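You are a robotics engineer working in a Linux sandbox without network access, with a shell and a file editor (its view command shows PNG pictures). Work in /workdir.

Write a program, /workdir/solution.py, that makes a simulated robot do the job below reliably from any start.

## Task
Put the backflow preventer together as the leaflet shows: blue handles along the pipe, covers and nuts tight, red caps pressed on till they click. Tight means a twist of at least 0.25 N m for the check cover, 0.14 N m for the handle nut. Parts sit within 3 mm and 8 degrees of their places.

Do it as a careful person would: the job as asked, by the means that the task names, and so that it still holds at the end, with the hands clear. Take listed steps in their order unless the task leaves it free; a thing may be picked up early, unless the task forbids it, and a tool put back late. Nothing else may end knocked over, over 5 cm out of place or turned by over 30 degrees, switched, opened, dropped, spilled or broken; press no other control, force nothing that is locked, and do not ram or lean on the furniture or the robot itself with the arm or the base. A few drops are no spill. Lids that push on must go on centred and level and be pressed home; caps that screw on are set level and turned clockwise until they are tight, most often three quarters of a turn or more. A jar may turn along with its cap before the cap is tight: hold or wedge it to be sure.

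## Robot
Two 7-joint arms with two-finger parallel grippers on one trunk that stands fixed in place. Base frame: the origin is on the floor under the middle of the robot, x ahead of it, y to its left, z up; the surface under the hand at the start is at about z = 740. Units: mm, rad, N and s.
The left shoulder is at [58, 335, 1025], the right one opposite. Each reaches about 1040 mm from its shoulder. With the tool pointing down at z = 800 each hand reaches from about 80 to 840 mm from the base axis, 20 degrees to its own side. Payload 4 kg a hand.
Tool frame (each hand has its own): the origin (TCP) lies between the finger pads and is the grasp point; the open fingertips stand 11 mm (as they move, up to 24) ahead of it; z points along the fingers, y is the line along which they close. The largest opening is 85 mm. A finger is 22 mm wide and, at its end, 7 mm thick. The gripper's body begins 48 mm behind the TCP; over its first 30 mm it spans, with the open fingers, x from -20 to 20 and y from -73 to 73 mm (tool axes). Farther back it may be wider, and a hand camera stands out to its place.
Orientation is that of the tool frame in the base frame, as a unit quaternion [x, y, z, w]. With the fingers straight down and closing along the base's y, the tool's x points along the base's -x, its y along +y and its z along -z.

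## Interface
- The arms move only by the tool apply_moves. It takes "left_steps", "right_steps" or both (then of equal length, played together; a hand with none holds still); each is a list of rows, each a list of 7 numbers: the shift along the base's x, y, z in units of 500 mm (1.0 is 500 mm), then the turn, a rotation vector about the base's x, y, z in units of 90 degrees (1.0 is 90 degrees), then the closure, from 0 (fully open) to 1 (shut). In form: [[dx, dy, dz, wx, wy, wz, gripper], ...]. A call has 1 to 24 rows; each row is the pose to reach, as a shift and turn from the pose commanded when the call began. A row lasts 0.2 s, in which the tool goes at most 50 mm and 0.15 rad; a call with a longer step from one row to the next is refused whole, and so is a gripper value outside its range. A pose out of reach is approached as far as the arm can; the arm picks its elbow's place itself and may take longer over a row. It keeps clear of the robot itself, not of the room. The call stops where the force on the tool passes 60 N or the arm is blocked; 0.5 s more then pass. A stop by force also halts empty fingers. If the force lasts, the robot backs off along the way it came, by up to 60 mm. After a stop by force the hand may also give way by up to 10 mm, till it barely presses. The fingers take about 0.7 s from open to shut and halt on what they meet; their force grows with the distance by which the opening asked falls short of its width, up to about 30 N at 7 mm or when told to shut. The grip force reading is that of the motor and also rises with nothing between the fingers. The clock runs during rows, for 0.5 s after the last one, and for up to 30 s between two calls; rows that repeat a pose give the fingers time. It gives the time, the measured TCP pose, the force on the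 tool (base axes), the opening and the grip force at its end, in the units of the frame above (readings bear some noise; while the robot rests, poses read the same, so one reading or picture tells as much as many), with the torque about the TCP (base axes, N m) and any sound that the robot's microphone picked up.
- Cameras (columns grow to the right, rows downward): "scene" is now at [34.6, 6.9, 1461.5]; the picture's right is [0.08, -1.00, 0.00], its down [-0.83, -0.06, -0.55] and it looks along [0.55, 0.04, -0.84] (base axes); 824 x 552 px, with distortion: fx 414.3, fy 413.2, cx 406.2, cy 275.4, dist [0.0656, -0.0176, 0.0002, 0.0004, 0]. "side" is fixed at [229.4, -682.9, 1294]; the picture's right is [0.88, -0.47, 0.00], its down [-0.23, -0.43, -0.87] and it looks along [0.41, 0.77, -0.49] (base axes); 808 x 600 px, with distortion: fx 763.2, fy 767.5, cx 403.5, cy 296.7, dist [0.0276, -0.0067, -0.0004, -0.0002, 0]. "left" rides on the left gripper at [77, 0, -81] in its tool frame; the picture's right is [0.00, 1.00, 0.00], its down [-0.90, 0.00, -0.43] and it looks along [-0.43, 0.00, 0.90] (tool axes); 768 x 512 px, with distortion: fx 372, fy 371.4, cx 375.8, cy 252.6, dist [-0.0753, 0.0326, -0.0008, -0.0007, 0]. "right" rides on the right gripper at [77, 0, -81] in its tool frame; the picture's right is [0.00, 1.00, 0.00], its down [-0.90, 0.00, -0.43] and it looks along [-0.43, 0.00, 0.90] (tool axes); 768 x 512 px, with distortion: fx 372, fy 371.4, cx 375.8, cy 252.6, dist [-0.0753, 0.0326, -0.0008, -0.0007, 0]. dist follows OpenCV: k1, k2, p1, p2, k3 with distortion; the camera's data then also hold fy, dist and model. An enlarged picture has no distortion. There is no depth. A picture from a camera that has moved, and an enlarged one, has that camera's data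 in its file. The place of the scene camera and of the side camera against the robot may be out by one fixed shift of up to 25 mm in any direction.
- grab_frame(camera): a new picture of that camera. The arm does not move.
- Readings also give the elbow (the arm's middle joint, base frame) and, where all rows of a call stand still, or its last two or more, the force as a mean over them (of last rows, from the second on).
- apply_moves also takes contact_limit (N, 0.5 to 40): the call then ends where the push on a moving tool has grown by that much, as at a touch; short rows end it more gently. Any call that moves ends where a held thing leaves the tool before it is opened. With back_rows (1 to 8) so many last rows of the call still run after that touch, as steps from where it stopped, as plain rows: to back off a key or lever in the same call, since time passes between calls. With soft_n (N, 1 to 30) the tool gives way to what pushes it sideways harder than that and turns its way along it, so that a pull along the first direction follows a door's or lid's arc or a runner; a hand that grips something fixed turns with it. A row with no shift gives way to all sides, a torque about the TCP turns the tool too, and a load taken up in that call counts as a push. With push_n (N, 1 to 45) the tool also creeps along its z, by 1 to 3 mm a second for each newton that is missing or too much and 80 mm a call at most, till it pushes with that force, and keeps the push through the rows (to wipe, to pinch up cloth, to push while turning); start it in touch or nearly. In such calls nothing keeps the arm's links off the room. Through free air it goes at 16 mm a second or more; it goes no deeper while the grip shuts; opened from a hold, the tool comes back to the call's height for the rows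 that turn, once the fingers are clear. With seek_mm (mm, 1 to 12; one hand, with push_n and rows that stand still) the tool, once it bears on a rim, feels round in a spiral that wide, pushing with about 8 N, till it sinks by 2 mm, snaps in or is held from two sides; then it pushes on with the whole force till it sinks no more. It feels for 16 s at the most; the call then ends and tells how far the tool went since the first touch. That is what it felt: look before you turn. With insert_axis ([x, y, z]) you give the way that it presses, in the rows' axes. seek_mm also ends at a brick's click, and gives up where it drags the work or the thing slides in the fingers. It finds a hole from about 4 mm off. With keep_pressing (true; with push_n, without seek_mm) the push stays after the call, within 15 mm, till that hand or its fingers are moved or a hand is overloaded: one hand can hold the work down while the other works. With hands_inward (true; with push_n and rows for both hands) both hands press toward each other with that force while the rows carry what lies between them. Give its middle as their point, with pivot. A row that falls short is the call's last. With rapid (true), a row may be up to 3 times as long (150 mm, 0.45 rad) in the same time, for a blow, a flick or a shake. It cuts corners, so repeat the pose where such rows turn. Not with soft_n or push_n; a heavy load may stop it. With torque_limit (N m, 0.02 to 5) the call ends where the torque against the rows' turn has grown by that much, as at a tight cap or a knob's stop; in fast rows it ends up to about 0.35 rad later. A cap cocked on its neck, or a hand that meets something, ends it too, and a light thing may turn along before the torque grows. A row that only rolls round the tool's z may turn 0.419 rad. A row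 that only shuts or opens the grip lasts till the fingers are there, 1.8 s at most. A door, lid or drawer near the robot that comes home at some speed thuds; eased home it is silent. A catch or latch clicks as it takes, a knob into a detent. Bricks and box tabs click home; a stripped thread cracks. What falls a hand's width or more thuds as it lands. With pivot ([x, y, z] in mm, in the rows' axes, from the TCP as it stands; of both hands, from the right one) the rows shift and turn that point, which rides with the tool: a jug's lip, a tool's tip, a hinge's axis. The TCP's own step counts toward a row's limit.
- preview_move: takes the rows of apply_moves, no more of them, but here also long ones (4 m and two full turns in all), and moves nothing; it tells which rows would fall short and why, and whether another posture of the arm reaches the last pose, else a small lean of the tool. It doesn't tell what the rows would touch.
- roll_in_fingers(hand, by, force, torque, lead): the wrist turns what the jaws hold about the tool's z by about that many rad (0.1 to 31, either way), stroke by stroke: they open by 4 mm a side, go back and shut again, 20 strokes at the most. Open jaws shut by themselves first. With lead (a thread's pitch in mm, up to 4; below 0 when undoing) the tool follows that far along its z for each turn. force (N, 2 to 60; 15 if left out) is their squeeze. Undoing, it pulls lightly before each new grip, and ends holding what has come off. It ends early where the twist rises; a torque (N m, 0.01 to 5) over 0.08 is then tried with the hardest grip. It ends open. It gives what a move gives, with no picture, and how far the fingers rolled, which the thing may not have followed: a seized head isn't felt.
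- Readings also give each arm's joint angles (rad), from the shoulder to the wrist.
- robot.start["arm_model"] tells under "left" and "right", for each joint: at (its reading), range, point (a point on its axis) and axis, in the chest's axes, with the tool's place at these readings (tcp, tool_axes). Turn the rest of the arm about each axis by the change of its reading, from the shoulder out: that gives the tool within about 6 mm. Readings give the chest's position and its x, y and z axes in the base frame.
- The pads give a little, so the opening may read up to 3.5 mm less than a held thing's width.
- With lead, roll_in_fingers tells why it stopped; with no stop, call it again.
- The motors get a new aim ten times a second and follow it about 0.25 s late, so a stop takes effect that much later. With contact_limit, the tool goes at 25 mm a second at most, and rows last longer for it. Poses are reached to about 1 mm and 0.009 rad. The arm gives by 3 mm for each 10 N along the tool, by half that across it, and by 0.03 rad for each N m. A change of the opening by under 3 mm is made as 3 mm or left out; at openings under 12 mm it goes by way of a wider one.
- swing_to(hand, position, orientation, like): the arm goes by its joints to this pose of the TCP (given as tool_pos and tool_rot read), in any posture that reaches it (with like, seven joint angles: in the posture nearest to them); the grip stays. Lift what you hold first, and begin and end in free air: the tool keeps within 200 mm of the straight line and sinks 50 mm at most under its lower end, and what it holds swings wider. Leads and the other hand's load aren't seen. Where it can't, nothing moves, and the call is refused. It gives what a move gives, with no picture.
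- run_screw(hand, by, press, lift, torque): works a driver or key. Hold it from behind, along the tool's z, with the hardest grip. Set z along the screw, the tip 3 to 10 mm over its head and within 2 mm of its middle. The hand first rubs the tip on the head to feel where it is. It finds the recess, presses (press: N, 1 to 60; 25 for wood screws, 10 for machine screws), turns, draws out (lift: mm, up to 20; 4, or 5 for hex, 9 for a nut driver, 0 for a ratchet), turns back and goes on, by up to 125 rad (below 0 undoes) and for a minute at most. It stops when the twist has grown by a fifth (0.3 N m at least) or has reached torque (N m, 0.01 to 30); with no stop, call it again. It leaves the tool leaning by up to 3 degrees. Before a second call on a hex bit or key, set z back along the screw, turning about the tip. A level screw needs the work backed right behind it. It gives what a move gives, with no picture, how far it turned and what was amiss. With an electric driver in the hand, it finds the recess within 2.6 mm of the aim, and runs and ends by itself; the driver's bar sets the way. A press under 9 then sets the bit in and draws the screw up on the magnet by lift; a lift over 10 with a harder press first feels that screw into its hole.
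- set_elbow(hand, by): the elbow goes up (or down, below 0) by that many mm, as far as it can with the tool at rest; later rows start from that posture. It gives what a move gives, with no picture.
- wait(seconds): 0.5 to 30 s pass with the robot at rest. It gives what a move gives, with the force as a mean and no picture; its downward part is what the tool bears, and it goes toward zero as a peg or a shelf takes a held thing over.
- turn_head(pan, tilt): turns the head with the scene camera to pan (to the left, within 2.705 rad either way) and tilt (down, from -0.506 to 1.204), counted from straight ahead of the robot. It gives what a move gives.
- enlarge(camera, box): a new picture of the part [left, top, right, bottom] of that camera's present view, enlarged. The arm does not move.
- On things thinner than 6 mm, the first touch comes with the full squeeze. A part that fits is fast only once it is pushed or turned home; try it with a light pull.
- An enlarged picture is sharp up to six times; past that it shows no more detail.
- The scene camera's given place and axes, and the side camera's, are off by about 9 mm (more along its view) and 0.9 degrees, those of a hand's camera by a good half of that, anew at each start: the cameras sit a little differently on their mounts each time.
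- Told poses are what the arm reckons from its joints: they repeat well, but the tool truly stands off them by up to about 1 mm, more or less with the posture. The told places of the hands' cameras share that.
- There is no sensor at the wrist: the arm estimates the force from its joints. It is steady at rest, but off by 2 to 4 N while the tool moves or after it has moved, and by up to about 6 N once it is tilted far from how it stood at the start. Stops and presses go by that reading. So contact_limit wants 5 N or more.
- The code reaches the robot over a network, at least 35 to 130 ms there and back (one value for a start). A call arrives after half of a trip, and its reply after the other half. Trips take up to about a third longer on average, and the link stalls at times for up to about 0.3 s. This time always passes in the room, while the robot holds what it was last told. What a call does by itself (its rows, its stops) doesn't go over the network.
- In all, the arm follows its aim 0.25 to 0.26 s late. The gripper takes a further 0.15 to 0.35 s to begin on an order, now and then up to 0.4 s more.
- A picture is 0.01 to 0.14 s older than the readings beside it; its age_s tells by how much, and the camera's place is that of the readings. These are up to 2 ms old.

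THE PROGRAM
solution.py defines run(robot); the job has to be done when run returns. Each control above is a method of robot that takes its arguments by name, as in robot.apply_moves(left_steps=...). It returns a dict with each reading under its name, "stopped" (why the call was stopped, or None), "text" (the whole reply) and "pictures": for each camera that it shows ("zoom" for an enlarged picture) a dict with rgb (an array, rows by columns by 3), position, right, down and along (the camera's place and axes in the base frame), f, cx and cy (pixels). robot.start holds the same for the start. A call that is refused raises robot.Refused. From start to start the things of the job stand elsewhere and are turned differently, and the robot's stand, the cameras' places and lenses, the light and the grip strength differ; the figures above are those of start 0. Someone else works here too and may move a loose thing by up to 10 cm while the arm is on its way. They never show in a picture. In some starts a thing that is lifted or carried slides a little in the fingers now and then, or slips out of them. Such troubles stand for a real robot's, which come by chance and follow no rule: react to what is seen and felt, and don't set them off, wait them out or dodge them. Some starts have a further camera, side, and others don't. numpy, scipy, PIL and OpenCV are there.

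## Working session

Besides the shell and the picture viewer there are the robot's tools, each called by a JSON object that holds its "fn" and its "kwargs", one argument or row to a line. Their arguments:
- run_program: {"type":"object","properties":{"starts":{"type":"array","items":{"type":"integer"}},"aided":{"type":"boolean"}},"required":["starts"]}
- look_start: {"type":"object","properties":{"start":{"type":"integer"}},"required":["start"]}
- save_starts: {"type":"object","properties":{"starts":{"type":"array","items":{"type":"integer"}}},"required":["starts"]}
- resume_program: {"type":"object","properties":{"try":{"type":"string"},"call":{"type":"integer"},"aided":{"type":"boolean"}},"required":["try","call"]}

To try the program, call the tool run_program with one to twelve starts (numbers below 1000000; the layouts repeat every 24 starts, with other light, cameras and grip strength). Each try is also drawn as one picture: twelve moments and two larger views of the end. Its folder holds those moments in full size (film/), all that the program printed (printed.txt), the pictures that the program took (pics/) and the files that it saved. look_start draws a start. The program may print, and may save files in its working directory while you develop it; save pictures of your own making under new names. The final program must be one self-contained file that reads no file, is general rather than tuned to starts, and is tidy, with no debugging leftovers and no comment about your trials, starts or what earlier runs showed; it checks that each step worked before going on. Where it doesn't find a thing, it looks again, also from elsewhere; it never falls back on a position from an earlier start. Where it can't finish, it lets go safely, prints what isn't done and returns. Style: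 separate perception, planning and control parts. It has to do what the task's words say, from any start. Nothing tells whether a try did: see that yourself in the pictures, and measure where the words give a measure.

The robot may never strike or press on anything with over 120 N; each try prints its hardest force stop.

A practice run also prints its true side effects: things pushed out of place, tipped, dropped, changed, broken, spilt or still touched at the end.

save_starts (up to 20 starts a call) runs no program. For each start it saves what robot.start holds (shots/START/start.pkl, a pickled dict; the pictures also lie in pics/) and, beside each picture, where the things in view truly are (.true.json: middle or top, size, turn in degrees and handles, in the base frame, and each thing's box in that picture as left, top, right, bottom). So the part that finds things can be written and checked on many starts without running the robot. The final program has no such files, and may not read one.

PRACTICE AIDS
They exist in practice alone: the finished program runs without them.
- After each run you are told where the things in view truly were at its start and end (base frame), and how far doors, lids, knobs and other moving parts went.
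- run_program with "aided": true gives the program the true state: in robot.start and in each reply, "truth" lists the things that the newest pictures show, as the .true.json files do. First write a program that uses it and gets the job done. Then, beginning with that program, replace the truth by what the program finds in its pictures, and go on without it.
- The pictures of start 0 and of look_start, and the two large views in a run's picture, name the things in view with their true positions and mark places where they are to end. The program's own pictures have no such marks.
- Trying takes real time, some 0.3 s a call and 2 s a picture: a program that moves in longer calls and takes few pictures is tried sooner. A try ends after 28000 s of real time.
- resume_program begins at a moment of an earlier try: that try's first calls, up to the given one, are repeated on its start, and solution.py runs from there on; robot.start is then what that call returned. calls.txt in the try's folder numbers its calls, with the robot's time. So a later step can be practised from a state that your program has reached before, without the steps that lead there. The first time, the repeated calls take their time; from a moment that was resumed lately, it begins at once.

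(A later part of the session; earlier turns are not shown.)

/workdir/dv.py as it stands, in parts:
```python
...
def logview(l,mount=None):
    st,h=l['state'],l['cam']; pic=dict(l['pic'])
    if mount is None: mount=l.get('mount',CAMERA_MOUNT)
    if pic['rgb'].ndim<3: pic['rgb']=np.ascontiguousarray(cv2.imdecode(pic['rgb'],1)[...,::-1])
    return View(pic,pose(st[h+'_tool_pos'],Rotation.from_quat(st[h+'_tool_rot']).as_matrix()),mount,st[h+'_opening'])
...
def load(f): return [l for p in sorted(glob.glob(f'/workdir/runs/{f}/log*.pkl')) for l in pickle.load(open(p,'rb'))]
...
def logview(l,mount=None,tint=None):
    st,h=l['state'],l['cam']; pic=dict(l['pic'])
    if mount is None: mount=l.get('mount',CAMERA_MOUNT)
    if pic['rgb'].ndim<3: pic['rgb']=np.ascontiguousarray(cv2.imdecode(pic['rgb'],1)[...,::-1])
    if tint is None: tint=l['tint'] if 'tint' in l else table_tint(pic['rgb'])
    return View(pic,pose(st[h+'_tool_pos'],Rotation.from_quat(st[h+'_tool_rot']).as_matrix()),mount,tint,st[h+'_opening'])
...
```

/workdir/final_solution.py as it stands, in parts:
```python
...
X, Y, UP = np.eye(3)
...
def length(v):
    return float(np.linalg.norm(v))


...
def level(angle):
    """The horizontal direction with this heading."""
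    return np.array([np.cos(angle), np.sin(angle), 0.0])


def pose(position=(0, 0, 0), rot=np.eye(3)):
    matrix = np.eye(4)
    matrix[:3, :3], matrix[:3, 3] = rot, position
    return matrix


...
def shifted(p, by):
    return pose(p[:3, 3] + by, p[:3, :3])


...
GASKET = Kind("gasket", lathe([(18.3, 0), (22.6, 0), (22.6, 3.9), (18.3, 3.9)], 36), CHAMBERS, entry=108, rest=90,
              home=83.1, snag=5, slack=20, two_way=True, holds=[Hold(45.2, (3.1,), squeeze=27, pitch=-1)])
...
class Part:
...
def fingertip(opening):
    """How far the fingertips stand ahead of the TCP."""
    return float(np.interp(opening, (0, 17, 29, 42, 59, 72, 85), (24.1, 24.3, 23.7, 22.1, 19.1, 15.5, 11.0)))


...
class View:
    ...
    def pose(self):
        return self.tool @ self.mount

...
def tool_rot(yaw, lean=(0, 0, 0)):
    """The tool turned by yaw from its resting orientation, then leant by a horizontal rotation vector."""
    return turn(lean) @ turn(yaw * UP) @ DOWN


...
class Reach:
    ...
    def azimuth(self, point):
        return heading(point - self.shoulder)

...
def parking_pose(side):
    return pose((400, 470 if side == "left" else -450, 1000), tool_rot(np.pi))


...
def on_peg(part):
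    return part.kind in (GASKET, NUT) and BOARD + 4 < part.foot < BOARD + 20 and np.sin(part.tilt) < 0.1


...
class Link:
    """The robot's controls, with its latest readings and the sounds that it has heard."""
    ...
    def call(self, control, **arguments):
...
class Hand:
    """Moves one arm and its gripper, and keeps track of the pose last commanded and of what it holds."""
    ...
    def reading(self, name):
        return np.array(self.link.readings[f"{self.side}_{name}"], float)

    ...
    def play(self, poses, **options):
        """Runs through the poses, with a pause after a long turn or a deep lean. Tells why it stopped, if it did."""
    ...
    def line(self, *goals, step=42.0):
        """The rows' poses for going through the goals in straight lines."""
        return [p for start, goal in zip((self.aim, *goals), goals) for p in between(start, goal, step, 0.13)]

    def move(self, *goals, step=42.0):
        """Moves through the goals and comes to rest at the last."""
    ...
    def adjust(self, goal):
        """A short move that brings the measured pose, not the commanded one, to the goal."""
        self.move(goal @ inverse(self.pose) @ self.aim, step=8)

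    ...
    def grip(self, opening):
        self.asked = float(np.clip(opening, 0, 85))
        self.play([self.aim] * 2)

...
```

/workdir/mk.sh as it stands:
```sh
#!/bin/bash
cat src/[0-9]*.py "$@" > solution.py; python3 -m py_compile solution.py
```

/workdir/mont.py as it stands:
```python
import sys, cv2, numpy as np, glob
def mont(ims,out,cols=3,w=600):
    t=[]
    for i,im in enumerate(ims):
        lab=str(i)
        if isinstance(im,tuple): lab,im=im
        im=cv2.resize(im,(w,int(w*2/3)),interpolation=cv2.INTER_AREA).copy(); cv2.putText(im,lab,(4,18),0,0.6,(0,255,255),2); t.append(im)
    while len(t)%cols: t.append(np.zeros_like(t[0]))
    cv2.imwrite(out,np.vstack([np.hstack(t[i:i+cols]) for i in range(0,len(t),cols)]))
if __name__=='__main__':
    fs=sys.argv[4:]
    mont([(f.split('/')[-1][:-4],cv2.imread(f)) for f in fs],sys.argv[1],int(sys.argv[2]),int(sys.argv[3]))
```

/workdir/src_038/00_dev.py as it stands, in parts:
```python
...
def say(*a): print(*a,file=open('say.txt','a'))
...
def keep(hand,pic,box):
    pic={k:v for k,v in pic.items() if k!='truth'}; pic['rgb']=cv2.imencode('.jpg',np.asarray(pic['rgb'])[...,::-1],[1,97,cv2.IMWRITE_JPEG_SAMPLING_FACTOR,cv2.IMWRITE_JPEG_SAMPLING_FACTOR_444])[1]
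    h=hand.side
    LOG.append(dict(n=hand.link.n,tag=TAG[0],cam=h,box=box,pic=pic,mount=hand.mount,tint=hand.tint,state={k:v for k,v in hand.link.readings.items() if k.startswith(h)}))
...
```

View /workdir/runs/039_start153/film.png

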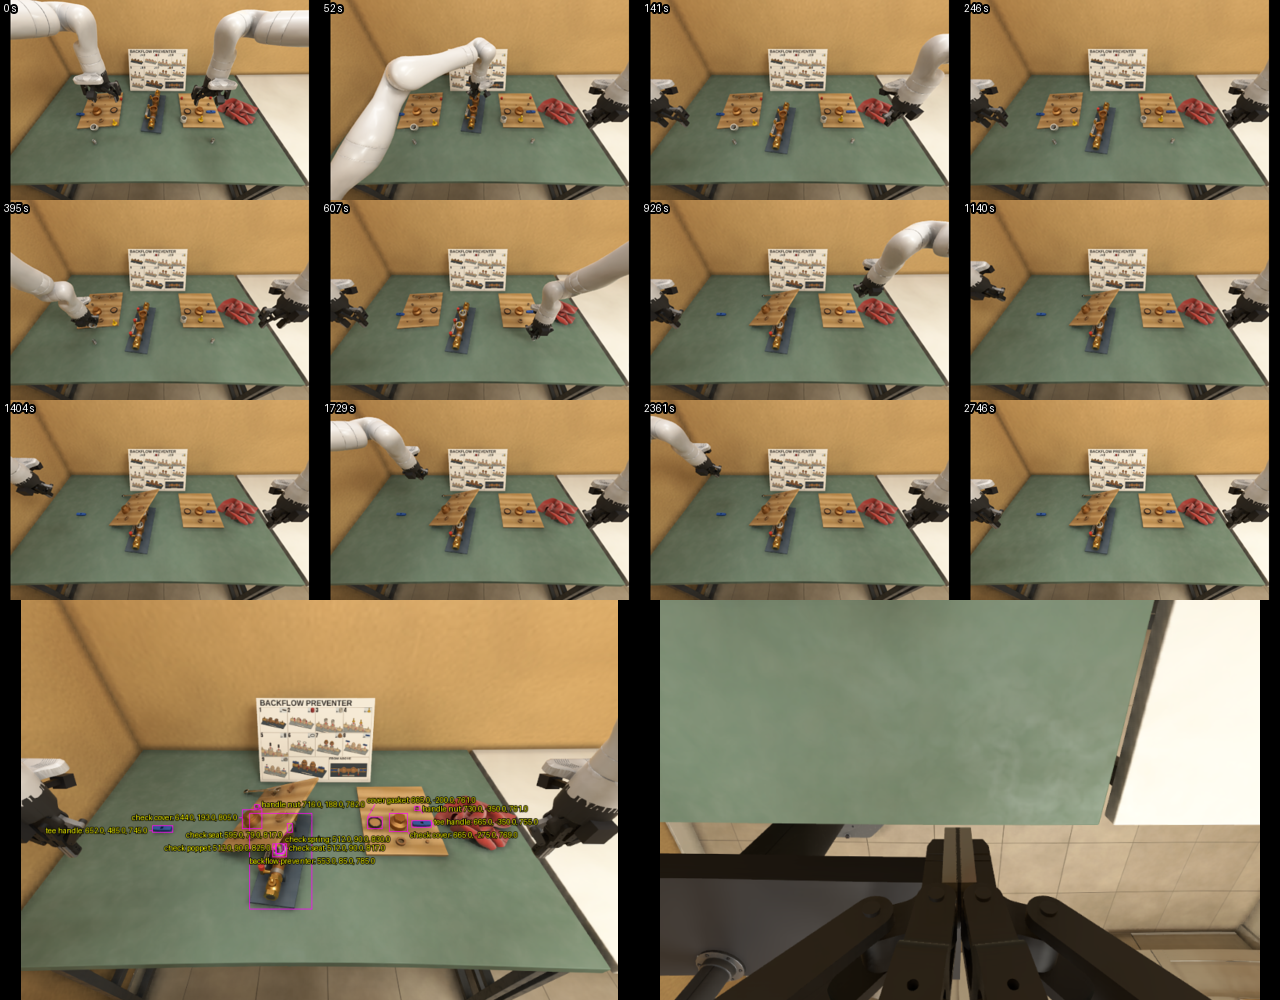

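```bash
cd /workdir; for r in 039_start152 031_start73 026_start66 030_start66; do grep -B6 "SETBACK gasket Missing stopped" runs/$r/say.txt | cut -c1-250; echo; done
```

```text
  .447 799.2  contact=5 right_s=10 [583.6, -48.4, 776.1] F[-2.1, -1.0, 6.2] T-0.03 o15.2/0.1 e1285 q[0.6, -0.2, -0.0, -2.2]
  .448 801.2  right_s=2 [584.9, -47.9, 778.4] F[-1.9, -0.5, 8.3] T-0.17 o8.2/23.3 e1286 q[0.6, -0.2, -0.0, -2.2]
  .449 803.8  contact=15 right_s=10 [583.4, -48.6, 799.3] F[-0.7, 0.3, -0.2] T-0.3 o7.4/22.9 e1302 q[0.6, -0.2, 0.0, -2.1]
load gasket shift [ 0.26 -0.81  1.16] turn [-2.4  2.1 -1.4] match 0.47
  .451 807.5  right_s=15 [526.4, 108.9, 894.4] F[0.6, -0.5, 1.8] T-0.42 o3.1/16.7 e1307 q[-0.8, 0.1, 0.4, -0.9]
  .452 808.6  right_s=4 [525.6, 110.7, 878.2] F[0.2, 4.0, 0.1] T-0.39 o2.0/0.2 e1298 q[-0.8, 0.1, 0.4, -0.8] stopped in row 4 (right hand): the held thing left the tool; the commanded pose is now the measured one
SETBACK gasket Missing stopped in row 4 (right hand): the held thing left the tool; the commanded pose is now the measured one

  .378 659.1  contact=6.0 right_s=6 [593.8, -176.9, 781.0] F[-0.3, 1.2, 0.9] T0.07 o15.1/0.0 q[-0.3, 0.9, -0.8]
  .379 661.7  contact=5 right_s=10 [593.6, -176.7, 776.7] F[-1.9, 1.1, 4.6] T0.17 o15.1/0.1 q[-0.3, 0.9, -0.8]
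  .380 663.1  right_s=2 [595.0, -177.2, 779.3] F[-0.1, 1.1, 7.0] T-0.01 o7.9/36.6 q[-0.3, 0.9, -0.8]
  .381 665.7  contact=15 right_s=10 [593.4, -177.4, 800.3] F[-1.1, 1.9, 1.5] T-0.14 o7.9/36.4 q[-0.3, 1.0, -0.7]
load gasket shift [0.96 0.51 0.04] turn [ 1.8 -1.  -2.2] match 0.51
  .383 667.4  right_s=14 [557.8, -92.7, 843.8] F[-2.2, 0.5, 1.3] T0.13 o1.3/0.2 q[-0.4, 1.1, -0.7] stopped in row 4 (right hand): the held thing left the tool; the commanded pose is now the measured one
SETBACK gasket Missing stopped in row 4 (right hand): the held thing left the tool; the commanded pose is now the measured one
--
  .518 922.1  left_st=7 [720.5, 170.3, 1009.4] F[0.0, 1.6, 1.2] T-0.11 o0.0/34.3 q[-0.6, 0.9, -0.7]
  .520 924.8  left_st=10 [720.0, 440.4, 1009.7] F[-1.6, 1.0, -0.5] T0.0 o0.0/34.5 q[-0.8, 0.9, -0.2]
  .522 926.9  left_st=7 [579.9, 440.0, 1010.3] F[0.4, 2.3, -0.2] T-0.31 o0.0/34.0 q[-0.9, 0.9, -0.1]
  .524 929.0  left_st=7 [440.0, 440.0, 1010.1] F[0.6, 0.9, -0.1] T0.14 o0.0/34.7 q[-0.9, 1.1, 0.0]
  .526 930.6  left_st=4 [399.3, 470.5, 1000.0] F[0.6, 0.1, 0.3] T0.07 o0.0/34.3 q[-0.9, 1.2, 0.1]
  .527 933.5  right_s=13 [440.4, -89.9, 1009.2] F[1.0, 0.0, 1.1] T0.01 o0.0/35.2 q[-1.0, 1.3, -1.0] heard: thud stopped in row 13 (right hand): the held thing left the tool; the commanded pose is now the measured one
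SETBACK gasket Missing stopped in row 13 (right hand): the held thing left the tool; the commanded pose is now the measured one

  .346 602.3  contact=6.0 left_st=6 [600.1, 243.6, 780.2] F[3.1, -0.5, 1.7] T0.39 o14.8/0.1 q[0.4, 0.7, -0.3]
  .347 604.8  contact=5 left_st=10 [600.0, 243.2, 776.9] F[1.2, -0.2, 2.9] T0.24 o14.8/0.3 q[0.4, 0.7, -0.3] stopped in row 10 (left hand): TOUCH
  .348 606.1  left_st=2 [601.0, 243.8, 779.1] F[2.6, 1.9, 5.5] T0.1 o7.6/28.7 q[0.4, 0.7, -0.4]
  .349 608.7  contact=15 left_st=10 [600.3, 242.8, 802.1] F[1.8, 0.4, 1.3] T0.21 o7.6/28.1 q[0.4, 0.7, -0.3]
load gasket shift [ 0.77 -0.07  0.38] turn [-2.   0.  -0.4] match 0.43
  .351 610.1  left_st=12 [591.4, 189.7, 862.5] F[1.7, 0.6, 1.1] T0.09 o2.5/0.0 q[0.4, 0.8, -0.3] stopped in row 4 (left hand): the held thing left the tool; the commanded pose is now the measured one
SETBACK gasket Missing stopped in row 4 (left hand): the held thing left the tool; the commanded pose is now the measured one

correct [0.26 0.69 0.09] [-0.1  -0.17 -1.35]
  .116 805.0  right_s=3 [486.5, 78.7, 873.3] F[2.3, 0.9, 1.7] T0.0 o8.1/26.4 q[-0.3, 0.6, -0.4]
  .117 808.3  contact=6.0 right_s=13 [485.4, 80.1, 852.4] F[-1.6, 2.5, 3.7] T-0.15 o5.9/23.1 q[-0.3, 0.6, -0.5] stopped in row 13 (right hand): TOUCH
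lowered short 2.83 [ 0.4  -2.09]
  .118 810.1  right_s=6 [483.7, 78.0, 856.1] F[10.3, 5.5, 2.1] T0.21 o5.6/22.5 q[-0.3, 0.6, -0.6]
  .119 811.5  right_s=3 [470.6, 77.1, 853.5] F[3.6, 1.4, 3.1] T-0.08 o0.0/0.0 q[-0.3, 0.6, -0.5] stopped in row 3 (right hand): the held thing left the tool; the commanded pose is now the measured one
SETBACK gasket Missing stopped in row 3 (right hand): the held thing left the tool; the commanded pose is now the measured one
```

```bash
cd /workdir; grep -A9 "w 45.2" runs/039_start164/say.txt | cut -c1-200 | head -24; grep -A8 "w 45.2" runs/028_start66/say.txt | grep -E "plan|o[0-9.]+/[0-9]{2}" | cut -c1-200 | head; ls runs | tr '\n' ' '; cat devresume.py; cat tr1.py | head -40
```

```text
plan (0, 3.1, 2) w 45.2 cost 4.1 lean 0 -> [340. 120. 740.] cost 8.8 drop 0.0 lean 0
  .1629 2965.2  left_st=23 [600.3, -78.4, 790.9] F[2.5, 1.6, -0.9] T-0.02 o54.8/0.1 e1199 q[-0.3, 0.2, 1.2, 0.0]
last look match 0.52 all 0.60 [ 0.   -0.13 -0.11]
  .1631 2966.4  left_st=3 [600.1, -77.5, 789.9] F[2.2, 1.7, -0.8] T-0.01 o54.8/0.1 e1199 q[-0.3, 0.2, 1.2, 0.0]
  .1632 2967.7  contact=6.0 left_st=4 [600.0, -78.2, 781.7] F[1.8, 0.8, 0.2] T-0.02 o54.8/0.0 e1195 q[-0.2, 0.2, 1.2, 0.0]
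  .1633 2969.1  left_st=2 [600.1, -78.2, 781.8] F[1.9, 0.9, 0.5] T-0.02 o45.2/32.7 e1195 q[-0.2, 0.2, 1.2, 0.0]
  .1634 2971.6  contact=15 left_st=10 [599.7, -78.1, 806.6] F[2.2, 0.6, 0.0] T-0.09 o21.2/15.1 e1206 q[-0.2, 0.2, 1.3, 0.0]
  .1636 2977.1  left_st=24 [339.6, 120.3, 777.5] F[2.3, 1.4, 1.0] T-0.13 o21.2/14.8 e1377 q[0.1, -0.1, 0.4, -1.8]
  .1637 2978.0  left_st=2 [339.9, 120.4, 777.9] F[2.3, 1.2, 0.8] T-0.12 o21.2/14.6 e1377 q[0.1, -0.1, 0.4, -1.8]
  .1638 2980.4  contact=6.0 left_st=9 [339.8, 119.8, 765.0] F[1.3, 1.1, 1.6] T-0.06 o21.2/14.7 e1369 q[0.1, -0.1, 0.4, -1.8] stopped in row 9 (left hand): TOUCH
plan (0, 3.1, 2) w 45.2 cost 11.1 lean 23 -> [420. 240. 740.] cost 2.1 drop 0.0 lean 0
  .38 681.5  left_st=2 [608.3, 253.7, 778.9] F[2.3, 0.2, 1.9] T0.07 o45.1/33.0 q[0.7, 0.7, -1.3]
plan (-20, 3.1, 2) w 45.2 cost 8.0 lean 3 -> [420. 240. 740.] cost 8.4 drop 3.3 lean 20
  .80 761.4  left_st=2 [609.0, 262.3, 780.2] F[1.9, 0.1, 0.5] T0.17 o45.1/32.6 q[0.4, 0.8, -0.7]
  .81 764.0  contact=15 left_st=10 [608.9, 262.7, 805.5] F[2.0, 1.9, -0.7] T0.03 o21.6/10.4 q[0.5, 0.9, -0.7]
  .83 767.2  left_st=13 [427.0, 239.9, 780.3] F[1.3, 1.0, 0.4] T0.22 o21.6/10.2 q[0.2, 1.0, 0.0]
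003_start0 004_start0 005_start0 006_start0 007_start0 007_start16 007_start19 007_start4 008_start0 008_start16 009_start18 009_start23 009_start9 010_start18 010_start23 010_start9 011_start15 011_start21 011_start4 011_start8 012_start18 012_start23 012_start3 012_start9 013_start18 013_start23 013_start3 013_start9 014_start18 014_start23 014_start3 014_start9 015_start18 015_start23 015_start3 015_start9 016_start18 016_start23 016_start3 016_start9 017_start18 017_start23 018_start3 018_start9 019_start3 019_start9 020_start3 020_start9 021_start3 021_start9 022_start24 022_start25 022_start26 022_start27 022_start28 022_start29 022_start30 022_start31 022_start32 022_start33 022_start34 022_start35 023_start25 023_start26 023_start29 024_start28 024_start31 024_start33 024_start39 024_start42 024_start46 025_start31 026_start48 026_start52 026_start55 026_start56 026_start62 026_start64 026_start66 026_start67 027_start66 028_start66 029_start66 030_start66 031_start70 031_start73 031_start76 031_start79 031_start83 031_start86 031_start88 031_start90 032_start70 033_start73 034_start73 035_start70 036_start70 037_start100 037_start107 037_start113 037_start70 038_start122 038_start126 038_start137 038_start141 039_start144 039_start147 039_start149 039_start152 039_start153 039_start156 039_start163 039_start164 class Proxy:
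    def __init__(s,robot,start): s._r=robot; s.start=start
    def __getattr__(s,k): return getattr(s._r,k)
def resumed(robot,run_name,n,done,extra=()):
    s0=pickle.load(open('/workdir/shots/0/start.pkl','rb')); L=[l for l in load_log(run_name) if l['n']<=n]
    start={**s0,**{k:v for k,v in robot.start.items() if k!='pictures'}}; start['pictures']={}
    for h in ('left','right'):
        pic=dict([l for l in L if l['cam']==h and l['box'] is None][0]['pic']); pic['rgb']=np.ascontiguousarray(cv2.imdecode(pic['rgb'],1)[...,::-1]); start['pictures'][h]=pic
    job=Job(Proxy(robot,start)); K={k.name:k for k in LEAFLET}; sc=job.scene
    for hand in job.hands:
        l=[l for l in L if l['cam']==hand.side][-1]; hand.mount,hand.tint=l['mount'],l['tint']; hand.posture=np.array(s0[hand.side+'_joint angles'])
    F=[f for l in L for f in l.get('fits',[])]; f=[f for f in F if 'ground' in f][-1]
    sc.body=f['body']; sc.ground=Ground(np.float32(f['ground'][0]),None,f['ground'][1]); sc.loose=[Part(K[k],p) for k,p in f['loose'] if k not in done]
    for k,pl in [(K[k],pl) for k in done for pl in K[k].places]+[(K[k],pl) for k,pl in extra]: sc.fitted[k,pl]=pose((*pl,k.home))
    sc.pegs=[(rod(K[f["kind"]].radius-3,-12,1),pose(Part(K[f['kind']],f['pose']).middle)) for f in F if f.get('what')=='last' and on_peg(Part(K[f['kind']],f['pose']))]
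    return job
def run(robot):
    try: trial(robot)
    except Exception: import traceback; say(traceback.format_exc()); print("EXC")
    finally: save()
class Dropper(Job):
    def __init__(s,robot):
        super().__init__(robot); s.dropped=set(); s.rng=np.random.default_rng(int(robot.start['left_tool_pos'][0]*10))
    def insert(s,hand,setting):
        kind=hand.load.kind
        if kind not in s.dropped:
            s.dropped.add(kind)
            goal=hand.reach.pulled_in(shifted(setting.target,(max(kind.entry+6,118)-kind.rest)*UP)@inverse(hand.load.pose))
            s.park(s.hands[hand is s.hands[0]])
            way=hand.line(*route(hand.reach,s.scene.terrain(),hand.points,hand.aim,goal,hand.twist))
            k=max(1,int(len(way)*s.rng.uniform(0.1,0.75))); asked=hand.asked
            hand.play(way[:k]); say('DROP',kind.name,hand.pose[:3,3]); hand.asked=hand.hold.width+12
            hand.play(way[k:]+way[-1:]*2); hand.grip(asked)
        super().insert(hand,setting)
def trial(robot): Dropper(robot).run()
```

```bash
cd /workdir; cat > t_peg.py <<'EOF'
from dv import *
ims=[]
for run in sys.argv[1:]:
    L=load(run)
    for k,l in enumerate(L):
        F=l.get('fits',[])
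        if any(f.get('what')=='last' and f['kind']=='gasket' for f in F):
            ring=Part(GASKET,[f for f in F if f.get('what')=='last'][0]['pose'])
            if not on_peg(ring): continue
            for m in L[k-1:k+2]:
                v=logview(m); ims.append(cv2.resize(v.rgb[...,::-1],(510,340),interpolation=cv2.INTER_AREA))
cv2.imwrite('tmp/a.png',np.vstack([np.hstack(ims[k:k+3]) for k in range(0,min(len(ims)//3*3,12),3)]))
EOF
rm -f tmp/a.png; python3 t_peg.py 039_start144 039_start163
```

```text
(no output)
```

View /workdir/tmp/a.png

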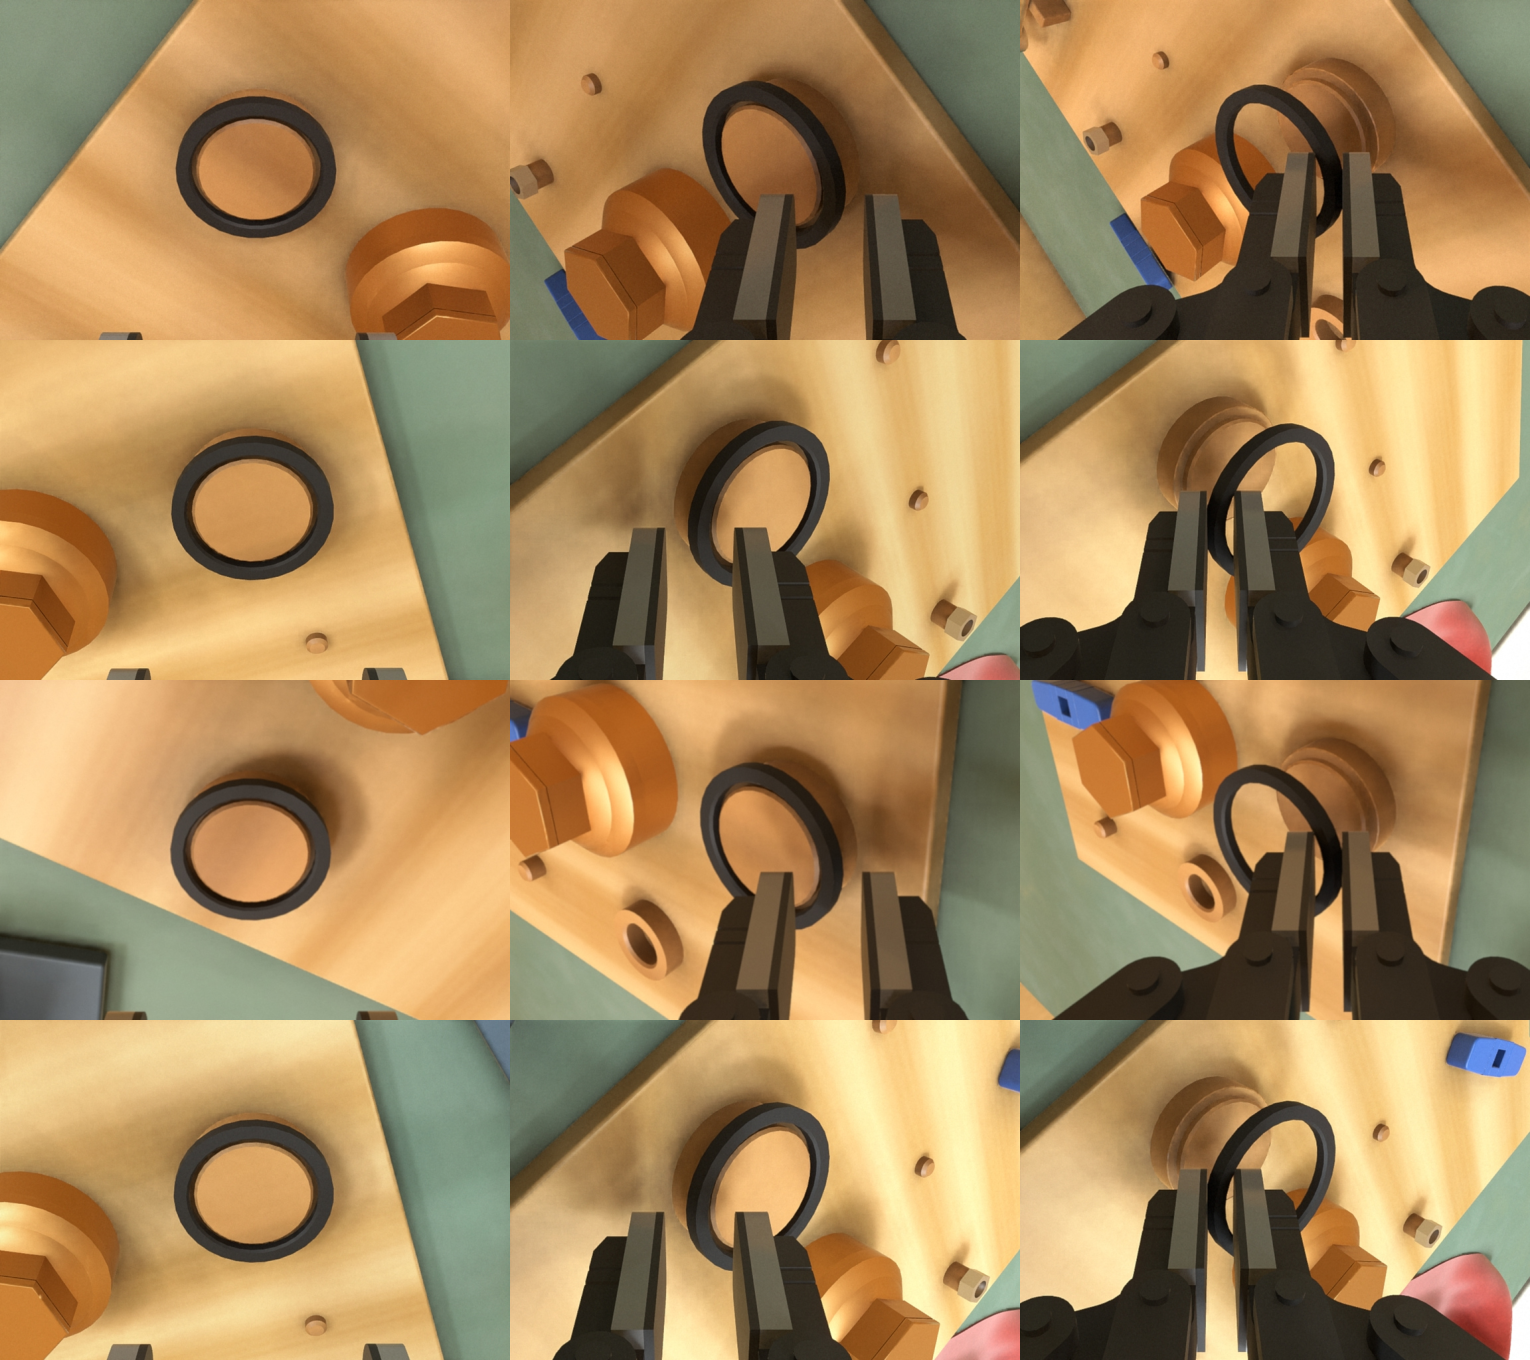

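```bash
cd /workdir; for r in runs/00[3-9]_* runs/01*_start{9,18,3} runs/02[01]_start9; do [ -f $r/solution.py ] && echo "$r $(grep -c -i gasket $r/say.txt 2>/dev/null) $(grep -A2 '^GASKET' $r/solution.py | grep -o 'Hold(.*' | cut -c1-110) $(grep '^WALL' $r/solution.py | cut -c1-80)"; done 2>/dev/null; ls *.py *.md notes* 2>/dev/null | tr '\n' ' '
```

```text
runs/003_start0   
runs/004_start0   
runs/005_start0   
runs/006_start0   
runs/007_start0 0  
runs/007_start16 0  
runs/007_start19 0  
runs/007_start4 0  
runs/008_start0 0  
runs/008_start16 0  
runs/009_start18 0  
runs/009_start23 0  
runs/009_start9 0  
runs/010_start9 1  
runs/012_start9 0  
runs/013_start9 0  
runs/014_start9 1  
runs/015_start9 0  
runs/016_start9 0  
runs/018_start9 0  
runs/019_start9 0  
runs/010_start18 1  
runs/012_start18 1  
runs/013_start18 0  
runs/014_start18 1  
runs/015_start18 0  
runs/016_start18 0  
runs/017_start18 0  
runs/012_start3 0  
runs/013_start3 0  
runs/014_start3 1  
runs/015_start3 0  
runs/016_start3 0  
runs/018_start3 0  
runs/019_start3 0  
runs/020_start9 0  
runs/021_start9 0  
ba0.py blocks.py camtool.py dev.py dev_unwind.py devresume.py devrun.py dv.py e1.py e10.py e11.py e2.py e3.py e4.py e5.py e6.py e7.py e8.py e9.py ed.py final.py final_solution.py fit2.py fitbody.py fitparts.py helix.py helix2.py helix3.py mont.py ortho.py parts_data.py rs.py show.py solution.py starts.py t_boards.py t_cap.py t_cling.py t_feet.py t_gask.py t_ground.py t_gs.py t_inv.py t_joint.py t_lean.py t_ledge.py t_nut.py t_peg.py t_pinch.py t_place.py t_plan.py t_seen.py t_share.py t_slide.py t_spr.py t_stray.py t_tip.py t_top.py t_wire.py t_wire2.py t_wood.py t_x.py tints.py tr1.py truth.py tune.py xl2.py xl3.py xlib.py 
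```

```bash
cd /workdir; for r in runs/01[1-9]_start{9,18,3,23} runs/02[01]_start{9,3}; do [ -f $r/say.txt ] && echo "$r: $(wc -l < $r/say.txt) lines; $(sed -n '/^def trial/,$p' $r/solution.py | grep -c -i 'gasket')"; done 2>/dev/null | grep -v "; 0$"; cat t_pinch.py | head -30; echo; for r in 018_start3 019_start3 020_start3 021_start3; do echo == $r; sed -n '/^def trial/,$p' runs/$r/solution.py | head -24 | cut -c1-220; done
```

```text
import re,glob,sys,numpy as np
rows=[]
for f in sorted(glob.glob('runs/02[346]_*/say.txt')+glob.glob('runs/03[1-9]_*/say.txt')):
    t=open(f,errors='ignore').read()
    for b in t.split('===== ')[1:]:
        if not b.startswith('gasket') or not re.search(r'plan .* w 8.8 .* lean 36 ->',b): continue
        ls=b.split('\n'); i=[k for k,l in enumerate(ls) if l.startswith('plan')][0]
        c=np.array(re.search(r'\[(.*?)\]',ls[i-1]).group(1).split(),float)
        k=[k for k,l in enumerate(ls) if 'contact=5 ' in l][0]
        def g(l):
            m=re.search(r' \[([-\d., ]+)\] F\[([-\d., ]+)\] T\S+ o([\d.]+)/([\d.]+) q\[(.*?)\]',l); return np.array(eval(m.group(1))),np.array(eval(m.group(2))),float(m.group(3)),float(m.group(4)),eval(m.group(5))
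        a,b2,d=g(ls[k]),g(ls[k+1]),g(ls[k+2])
        out=b2[0][:2]-c[:2]; u=out/np.linalg.norm(out)
        bad='DROP' if re.search('SETBACK.*(left the tool|not in the hand|slipped)',b) else 'SWUNG' if 'swung' in b or d[2]<6.5 else ''
        ld=re.search(r'load gasket shift \[(.*?)\] turn \[(.*?)\] match ([\d.]+)',b)
        rows.append('%s %s dir %4.0f q7 %4.1f z %.1f %.1f r %.1f %.1f %.1f Fz %4.1f %4.1f Fr %4.1f o %.1f/%2.0f -> %.1f %s %s'%(f[5:-8].replace('start',''),b.split()[1][0],np.degrees(np.arctan2(u[1],u[0])),a[4][2],a[0][2],b2[0][2],(a[0][:2]-c[:2])@u,out@u,(d[0][:2]-c[:2])@u,a[1][2],b2[1][2],b2[1][:2]@u,b2[2],b2[3],d[2],'T' if 'TOUCH' in ls[k] else '-',bad))
print('\n'.join(sorted(rows,key=lambda r:(r.split()[1],float(r.split()[3])))))

== 018_start3
== 019_start3
== 020_start3
== 021_start3
```

```bash
cd /workdir; for r in runs/01[0-9]_start3 runs/02[01]_start3; do echo "$r $(ls $r | tr '\n' ' ' | cut -c1-80) $(wc -l < $r/solution.py) $(grep -c -i gasket $r/solution.py)"; done; grep -n -i -B1 -A14 "gasket\|ring" runs/019_start3/solution.py | sed -n '/def run/,$p' | head -10; tail -45 runs/019_start3/solution.py | cut -c1-200
```

```text
runs/012_start3 calls.txt film.png log.pkl printed.txt say.txt solution.py  696 5
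runs/013_start3 calls.txt film.png log.pkl printed.txt say.txt solution.py  700 7
runs/014_start3 calls.txt film.png log.pkl printed.txt say.txt solution.py  701 7
runs/015_start3 calls.txt film.png log.pkl printed.txt say.txt solution.py  619 4
runs/016_start3 calls.txt film.png log.pkl printed.txt say.txt solution.py  631 4
runs/018_start3 calls.txt film.png log.pkl printed.txt say.txt solution.py  634 5
runs/019_start3 calls.txt film.png log.pkl printed.txt say.txt solution.py  636 5
runs/020_start3 calls.txt film.png log.pkl printed.txt say.txt solution.py  632 5
runs/021_start3 calls.txt film.png log.pkl printed.txt say.txt solution.py  651 5
603-def run(robot):
604-  try:
605-    link=Link(robot); L=Hand(link,'left'); H=Hand(link,'right')
606-    N,th=STARTS[round(robot.start['left_tool_pos'][0])]
607:    t=[t for t in th if t['name'].endswith('gasket') and t['centre'][1]<50][0]
608-    c0=np.array(t['centre'],float); m=mid(H,c0); R=tool_rot(m+1.7); ty=R[:,1]
609-    def shot(): H.close_up(apply(H.pose,[0,0,20]),75)
610-    def where():
611:        r=link.call('grab_frame',camera='right'); t=[t for t in r['truth'] if t['name'].endswith('gasket') and t['centre'][1]<100][0]
612-        return np.array(t['centre'],float),t['tilt']
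np.set_printoptions(precision=2, suppress=True, linewidth=160)
def station(target,yaw,dist,elev=64.5,up=0.1):
    R=turn(yaw*UP)@turn(-Y*np.radians(elev-64.5))@DOWN
    M=R@CAMERA_MOUNT[:3,:3]
    return pose(np.array(target,float)-M@unit(np.array([0,-up,1.]))*dist-R@CAMERA_MOUNT[:3,3],R)
def go(H,goal,z=900):
    a=H.aim; top=max(z,a[2,3],goal[2,3]) if length((a[:3,3]-goal[:3,3])[:2])>60 else max(a[2,3],goal[2,3])
    H.move(shifted(a,(max(min(top,z),a[2,3])-a[2,3])*UP),shifted(goal,(max(min(top,z),goal[2,3])-goal[2,3])*UP),goal)
def mid(H,p): return H.reach.azimuth(np.array(p))+np.pi
def park(H): go(H,pose([330,430 if H.side=='left' else -430,1000],tool_rot(np.pi)))
SPEC={'cap':(CAP,16.8,4,66,55,16),'seat':(SEAT,36,23,83,61.1,31),'poppet':(POPPET,9,33,87,61,46.4),'spring':(SPRING,15.5,22,107.5,71.5,33),'gasket':(GASKET,45.3,.3,92,83,3.5),'cover':(COVER,31.6,27,10
def run(robot):
  try:
    link=Link(robot); L=Hand(link,'left'); H=Hand(link,'right')
    N,th=STARTS[round(robot.start['left_tool_pos'][0])]
    t=[t for t in th if t['name'].endswith('gasket') and t['centre'][1]<50][0]
    c0=np.array(t['centre'],float); m=mid(H,c0); R=tool_rot(m+1.7); ty=R[:,1]
    def shot(): H.close_up(apply(H.pose,[0,0,20]),75)
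    def where():
        r=link.call('grab_frame',camera='right'); t=[t for t in r['truth'] if t['name'].endswith('gasket') and t['centre'][1]<100][0]
        return np.array(t['centre'],float),t['tilt']
    def trial(c,z,a,v,h):
        TAG[0]=str((a,v))
        H.asked=54; g=pose([*c[:2],z+fingertip(45)],R); go(H,shifted(g,12*UP)); H.grip(54); H.move(g,step=6)
        H.grip(a); f0=(H.opening,float(H.reading('finger_force'))); out=[where()]
        for k in range(4):
            rep=H.play([shifted(H.aim,min(v*j,h)*UP) for j in range(1,int(h/v)+3)])
            out.append((*where(),H.opening,float(H.reading('finger_force')),round(H.pose[2,3]-g[2,3],1),'stop' if rep['stopped'] else '')); shot()
        held=out[-1][0][2]>c[2]+4
        if held: H.move(shifted(g,1*UP),step=3)
        H.grip(54); H.move(shifted(g,15*UP)); c2,tilt=where()
        say('TRIAL',a,v,f0,'HELD' if held else 'lost',' | '.join(' '.join(map(str,[o[0]-c,*o[1:]])) for o in out),'->',c2-c,tilt)
        return c2,tilt
    if N==9:
        H.asked=58; g=pose([*c0[:2],c0[2]-3.5+fingertip(45)],R); go(H,shifted(g,20*UP)); H.move(g,step=6); H.grip(20)
        H.play([shifted(H.aim,j*UP) for j in range(1,9)]+[shifted(H.aim,8*UP)]*3)
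        go(H,pose([400,-60,741.5+fingertip(22)],R)); H.grip(58); H.move(shifted(H.aim,25*UP)); c,_=where()
        if c[2]<745:
            for a in (44.5,43.5,42,40,36,30,25): c,_=trial(c,740.5,a,2,4)
    else:
        for a,v,h in ((44.5,1,1),(43.8,1,1),(43.2,1,1),(42.5,1,1),(43.8,4,4),(43,4,4),(42.2,4,4),(41.2,1,1)):
            c,tilt=trial(c0,758,a,v,h)
            if length(c-c0)>3 or tilt>3: break
  except Exception: import traceback; say(traceback.format_exc()); print("EXC")
  finally: save()
```

```bash
cd /workdir; for r in 018_start3 019_start3 019_start9 020_start3 020_start9 021_start3 021_start9; do echo == $r; grep -v "^  *\.\|^  *[0-9]" runs/$r/say.txt | cut -c1-330 | head -10; done; tail -24 runs/020_start3/solution.py | cut -c1-200
```

```text
== 018_start3
TRIAL 1.5 20 1 f0 (45.2, 25.5, np.float64(1.0)) LOST (20.4, 0.0) True in hand [5.2  3.6  8.23] 90 -> [271. -36.  43.] 90
== 019_start3
TRIAL 44.5 1 (45.2, 2.0) lost [0. 0. 0.] 0 | [0. 0. 0.] 0 45.2 1.6 1.4  | [0. 0. 1.] 2 44.8 1.0 2.4  | [1. 1. 1.] 5 44.4 0.1 3.9  | [1. 1. 1.] 6 44.4 0.5 3.8  -> [1. 1. 0.] 0
TRIAL 43.8 1 (45.2, 3.8) lost [0. 0. 0.] 1 | [0. 0. 1.] 1 45.2 2.9 1.0  | [0. 0. 1.] 1 44.8 3.0 2.3  | [3. 1. 0.] 8 43.5 0.0 3.0 stop | [3. 1. 0.] 10 43.5 0.1 4.4  -> [3. 1. 0.] 10
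== 019_start9
Traceback (most recent call last):
  File "solution.py", line 628, in run
    go(H,pose([400,-60,741.5+fingertip(22)],R)); H.grip(58); H.move(shifted(H.aim,25*UP)); c,_=where()
    ~~^^^^^^^^^^^^^^^^^^^^^^^^^^^^^^^^^^^^^^^^^
  File "solution.py", line 599, in go
    H.move(shifted(a,(max(min(top,z),a[2,3])-a[2,3])*UP),shifted(goal,(max(min(top,z),goal[2,3])-goal[2,3])*UP),goal)
    ~~~~~~^^^^^^^^^^^^^^^^^^^^^^^^^^^^^^^^^^^^^^^^^^^^^^^^^^^^^^^^^^^^^^^^^^^^^^^^^^^^^^^^^^^^^^^^^^^^^^^^^^^^^^^^^^^
  File "solution.py", line 549, in move
    raise Setback(reply["stopped"] or "a pose was out of reach")
<run_path>.Setback: stopped in row 3 (right hand): the held thing left the tool; the commanded pose is now the measured one
== 020_start3
TRIAL 35 0 2 [0.28 0.27 0.39] f0 (2.0, 0.0, 1.5) LOST [ 3. -3.  0.] 0 -> [ 3. -3.  0.] 0
TRIAL 35 0.6 2 [-0.22 -0.03 -0.51] f0 (2.0, 0.0, 1.8) LOST [ 2. -1.  0.] 0 -> [ 5. -4.  0.] 0
TRIAL 35 1.2 2 [0.18 0.47 0.09] f0 (2.0, 0.9, 1.2) LOST [ 2. -3.  0.] 6 -> [ 7. -7.  0.] 6
== 020_start9
TRIAL 26 0 2 [-0.    0.47  0.2 ] f0 (7.1, 24.7, 0.7) OK [ 0.  0. 20.] 0 -> [ 1. -1.  0.] 0
TRIAL 26 0.6 2 [-0.1   0.47  0.1 ] f0 (0.0, 18.0, 2.3) LOST [ 2. -2.  0.] 0 -> [ 3. -3.  0.] 0
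TRIAL 26 -0.6 2 [-0.5  -0.13  0.1 ] f0 (8.0, 22.7, 2.4) OK [ 0.  0. 20.] 2 -> [ 3. -3.  0.] 2
Traceback (most recent call last):
  File "solution.py", line 626, in run
    if ok: H.move(shifted(g,.5*UP),step=4)
           ~~~~~~^^^^^^^^^^^^^^^^^^^^^^^^^
  File "solution.py", line 549, in move
    raise Setback(reply["stopped"] or "a pose was out of reach")
<run_path>.Setback: stopped in row 5 (right hand): the held thing left the tool; the commanded pose is now the measured one
== 021_start3
TRIAL 26 760.9 2 f0 (2.0, 0.0, 2.0) LOST [ 3. -3.  0.] 0 -> [ 3. -3.  0.] 0
TRIAL 26 759.9 2 f0 (8.0, 13.9, 2.9) OK [ 0.  0. 20.] 1 -> [ 3. -3.  0.] 1
TRIAL 15 760.9 2 f0 (6.9, 22.0, 3.8) LOST [ 3. -1.  0.] 1 -> [ 6. -4.  0.] 1
TRIAL 0 760.9 2 f0 (0.0, 16.3, 4.9) LOST [-1. -1.  0.] 0 -> [ 5. -5.  0.] 0
TRIAL 35 760.4 2 f0 (8.0, 21.4, 3.6) OK [ 1.  0. 19.] 2 -> [ 4. -5.  0.] 1
TRIAL 15 759.9 2 f0 (0.0, 15.8, 6.8) LOST [ 3. -1.  0.] 1 -> [ 7. -6.  0.] 1
TRIAL 0 759.9 2 f0 (0.0, 7.7, 6.3) LOST [-1.  0.  0.] 0 -> [ 6. -6.  0.] 0
TRIAL 26 760.4 2 f0 (8.0, 14.4, 2.9) OK [ 0.  0. 20.] 2 -> [ 6. -6.  0.] 0
TRIAL 20 760.4 2 f0 (2.0, 0.1, 1.4) LOST [ 2. -1.  0.] 0 -> [ 8. -7.  0.] 0
TRIAL 20 761.1 2 f0 (0.0, 16.5, 2.6) LOST [ 3. -2.  0.] 0 -> [11. -9.  0.] 0
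== 021_start9
TRIAL raise 43.5 5 3.5 5 [ 3. -3.  0.] 0
TRIAL raise 43.5 5 3.5 2 [ 4. -5.  0.] 1
TRIAL raise 42.5 5 3.5 5 [ 2. -4.  0.] 1
TRIAL raise 44 5 4 5 [ 3. -3.  0.] 1
TRIAL raise 43 4 3 5 [ 3. -2.  0.] 0
TRIAL raise 43 6 4 3 [ 4. -4.  0.] 4
TRIAL 0 762.3 2 f0 (7.1, 23.7, -0.3) LOST [-8.  6. -1.] 23 -> [ 11. -15.  -1.] 23
    def shot(): H.close_up(apply(H.pose,[0,0,20]),75)
    def where():
        r=link.call('grab_frame',camera='right'); t=[t for t in r['truth'] if t['name'].endswith('gasket') and t['centre'][1]<100][0]
        return np.array(t['centre'],float),t['tilt']
    P=[(26,0,2),(26,.6,2),(26,-.6,2),(35,0,2),(35,.6,2),(35,1.2,2),(15,0,2),(15,-.6,2),(15,.6,2),(0,-.5,2),(26,0,0),(26,1.2,2)]
    if N==3: P=P[3:]+P[:3]
    c=c0
    for roll,dz,a in P:
        TAG[0]=str((roll,dz,a)); r=np.radians(roll)
        R=tool_rot(heading(out)+np.pi/2,np.cross(UP,out)*r); ax=out*np.cos(r)-UP*np.sin(r)
        w=8*np.cos(r)+3.9*np.sin(r)
        edge=c*[1,1,0]+out*(14.6-1.2*np.tan(r))+(761.9+dz)*UP
        g=pose(edge+ax*w/2-R[:,2]*fingertip(w),R)
        H.asked=18; go(H,shifted(g,-25*R[:,2])); H.grip(18); H.move(g,step=6); shot(); z=H.pose[:3,3]-g[:3,3]
        H.grip(a); f0=(H.opening,float(H.reading('finger_force')),float(H.force[2])); shot(); g=H.aim
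        rep=H.play([shifted(H.aim,2*j*UP) for j in (1,2,3,4,6,8,10,10,10)]); shot()
        c1,t1=where(); ok=c1[2]>770
        if ok: H.move(shifted(g,.5*UP),step=4)
        H.grip(18); H.move(shifted(H.aim,-25*R[:,2])); c2,tilt=where()
        say('TRIAL',roll,dz,a,z,'f0',f0,'OK' if ok else 'LOST',c1-c,t1,'->',c2-c0,tilt)
        if tilt>3: break
        c=c2
  except Exception: import traceback; say(traceback.format_exc()); print("EXC")
  finally: save()
```

```bash
cd /workdir; cat > tr1.py <<'EOF'
def trial(robot):
    link=Link(robot); hands=[Hand(link,s) for s in ('left','right')]; th=robot.start['truth']
    rng=np.random.default_rng(int(robot.start['left_tool_pos'][0]*10))
    rings=sorted([t for t in th if t['name'].endswith('gasket')],key=lambda t:-t['centre'][1])
    for H,t in zip(hands,rings):
        O=hands[H is hands[0]]; O.move(shifted(O.aim,(1000-O.aim[2,3])*UP),parking_pose(O.side))
        c0=np.array(t['centre'],float); others=np.array([o['centre'] for o in th if o is not t],float)[:,:2]
        def room(a): return min(np.linalg.norm(others-(c0+s*38*level(a+np.pi/2))[:2],axis=1).min() for s in (1,-1))
        m=H.reach.azimuth(c0)+np.pi; yaw=max(m+np.radians(np.arange(-90,91,10)),key=room); R=tool_rot(yaw)
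        def where():
            r=link.call('enlarge',camera=H.side,box=[226,190,526,390]); keep(H,r['pictures']['zoom'],[1])
            t=min([t for t in r['truth'] if t['name'].endswith('gasket')],key=lambda t:length(np.array(t['centre'])-H.pose[:3,3]),default=None)
            return (np.array(t['centre'],float),t['tilt']) if t else (np.zeros(3),99)
        c=c0; H.asked=56
        H.move(shifted(H.aim,(1000-H.aim[2,3])*UP),pose([*c[:2],900],R))
        for a in rng.permutation([41,38,35,31,38,35]):
            tips=rng.choice([752,755]); v=rng.choice([1,3]); TAG[0]=str((int(a),int(tips),int(v)))
            g=pose([*c[:2],tips+fingertip(45)],R); H.grip(56); H.move(shifted(g,25*UP)); H.adjust(g)
            H.grip(a); f0=(H.opening,float(H.reading('finger_force')))
            why=H.play([shifted(H.aim,min(v*j,12)*UP) for j in range(1,int(12/v)+3)]); f1=(H.opening,float(H.reading('finger_force')),float(H.reading('wrist_force')[2]),why and why[:40])
            c1,t1=where(); out=''
            if c1[2]>c0[2]+3:
                up=shifted(g,90*UP); why=H.play(H.line(up,pose(up[:3,3]-(150,0,0),tool_rot(yaw+0.8*np.sign(m-yaw))),up)+[up]*2); c2,t2=where()
                out='carried %s tilt %s %s'%(c2-c-90*UP,t2,why and why[:40])
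                if c2[2]<800: say('TRIAL',TAG[0],f0,f1,c1-c,t1,out,'LOST'); break
                H.move(shifted(g,(c0[2]+4-(c2[2]-90)+10)*UP)); H.move(shifted(H.aim,-10*UP),step=3)
                H.grip(45.5); H.grip(56)
            H.grip(56); H.move(shifted(g,25*UP)); c3,t3=where()
            say('TRIAL',TAG[0],f0,f1,c1-c,t1,out,'->',c3-c0,t3)
            if t3>3 or abs(c3[2]-c0[2])>1.5: break
            c=c3
        H.move(shifted(H.aim,(900-H.aim[2,3])*UP))
EOF
./mk.sh devresume.py tr1.py; python3 -c "
import json,glob; print(open(sorted(glob.glob('shots/0/pics/*scene*.true.json'))[0]).read()[:600])"
```

```text
{"time_s": 0.0, "things": [{"name": "backflow preventer", "centre": [610.0, 91.0, 785.0], "size": [320.0, 120.0, 89.0], "yaw": -29.0, "tilt": 0, "foot_top_z": [740.0, 829.0], "box": [324, 167, 450, 295]}, {"name": "check seat", "centre": [568.0, 498.0, 764.0], "size": [36.0, 36.0, 31.0], "yaw": 109.0, "tilt": 0, "foot_top_z": [749.0, 780.0], "box": [187, 217, 211, 239]}, {"name": "check poppet", "centre": [516.0, 315.0, 763.0], "size": [29.0, 29.0, 46.0], "yaw": 71.0, "tilt": 0, "foot_top_z": [740.0, 786.0], "box": [274, 245, 288, 264]}, {"name": "check spring", "centre": [434.0, 358.0, 756.0]
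```

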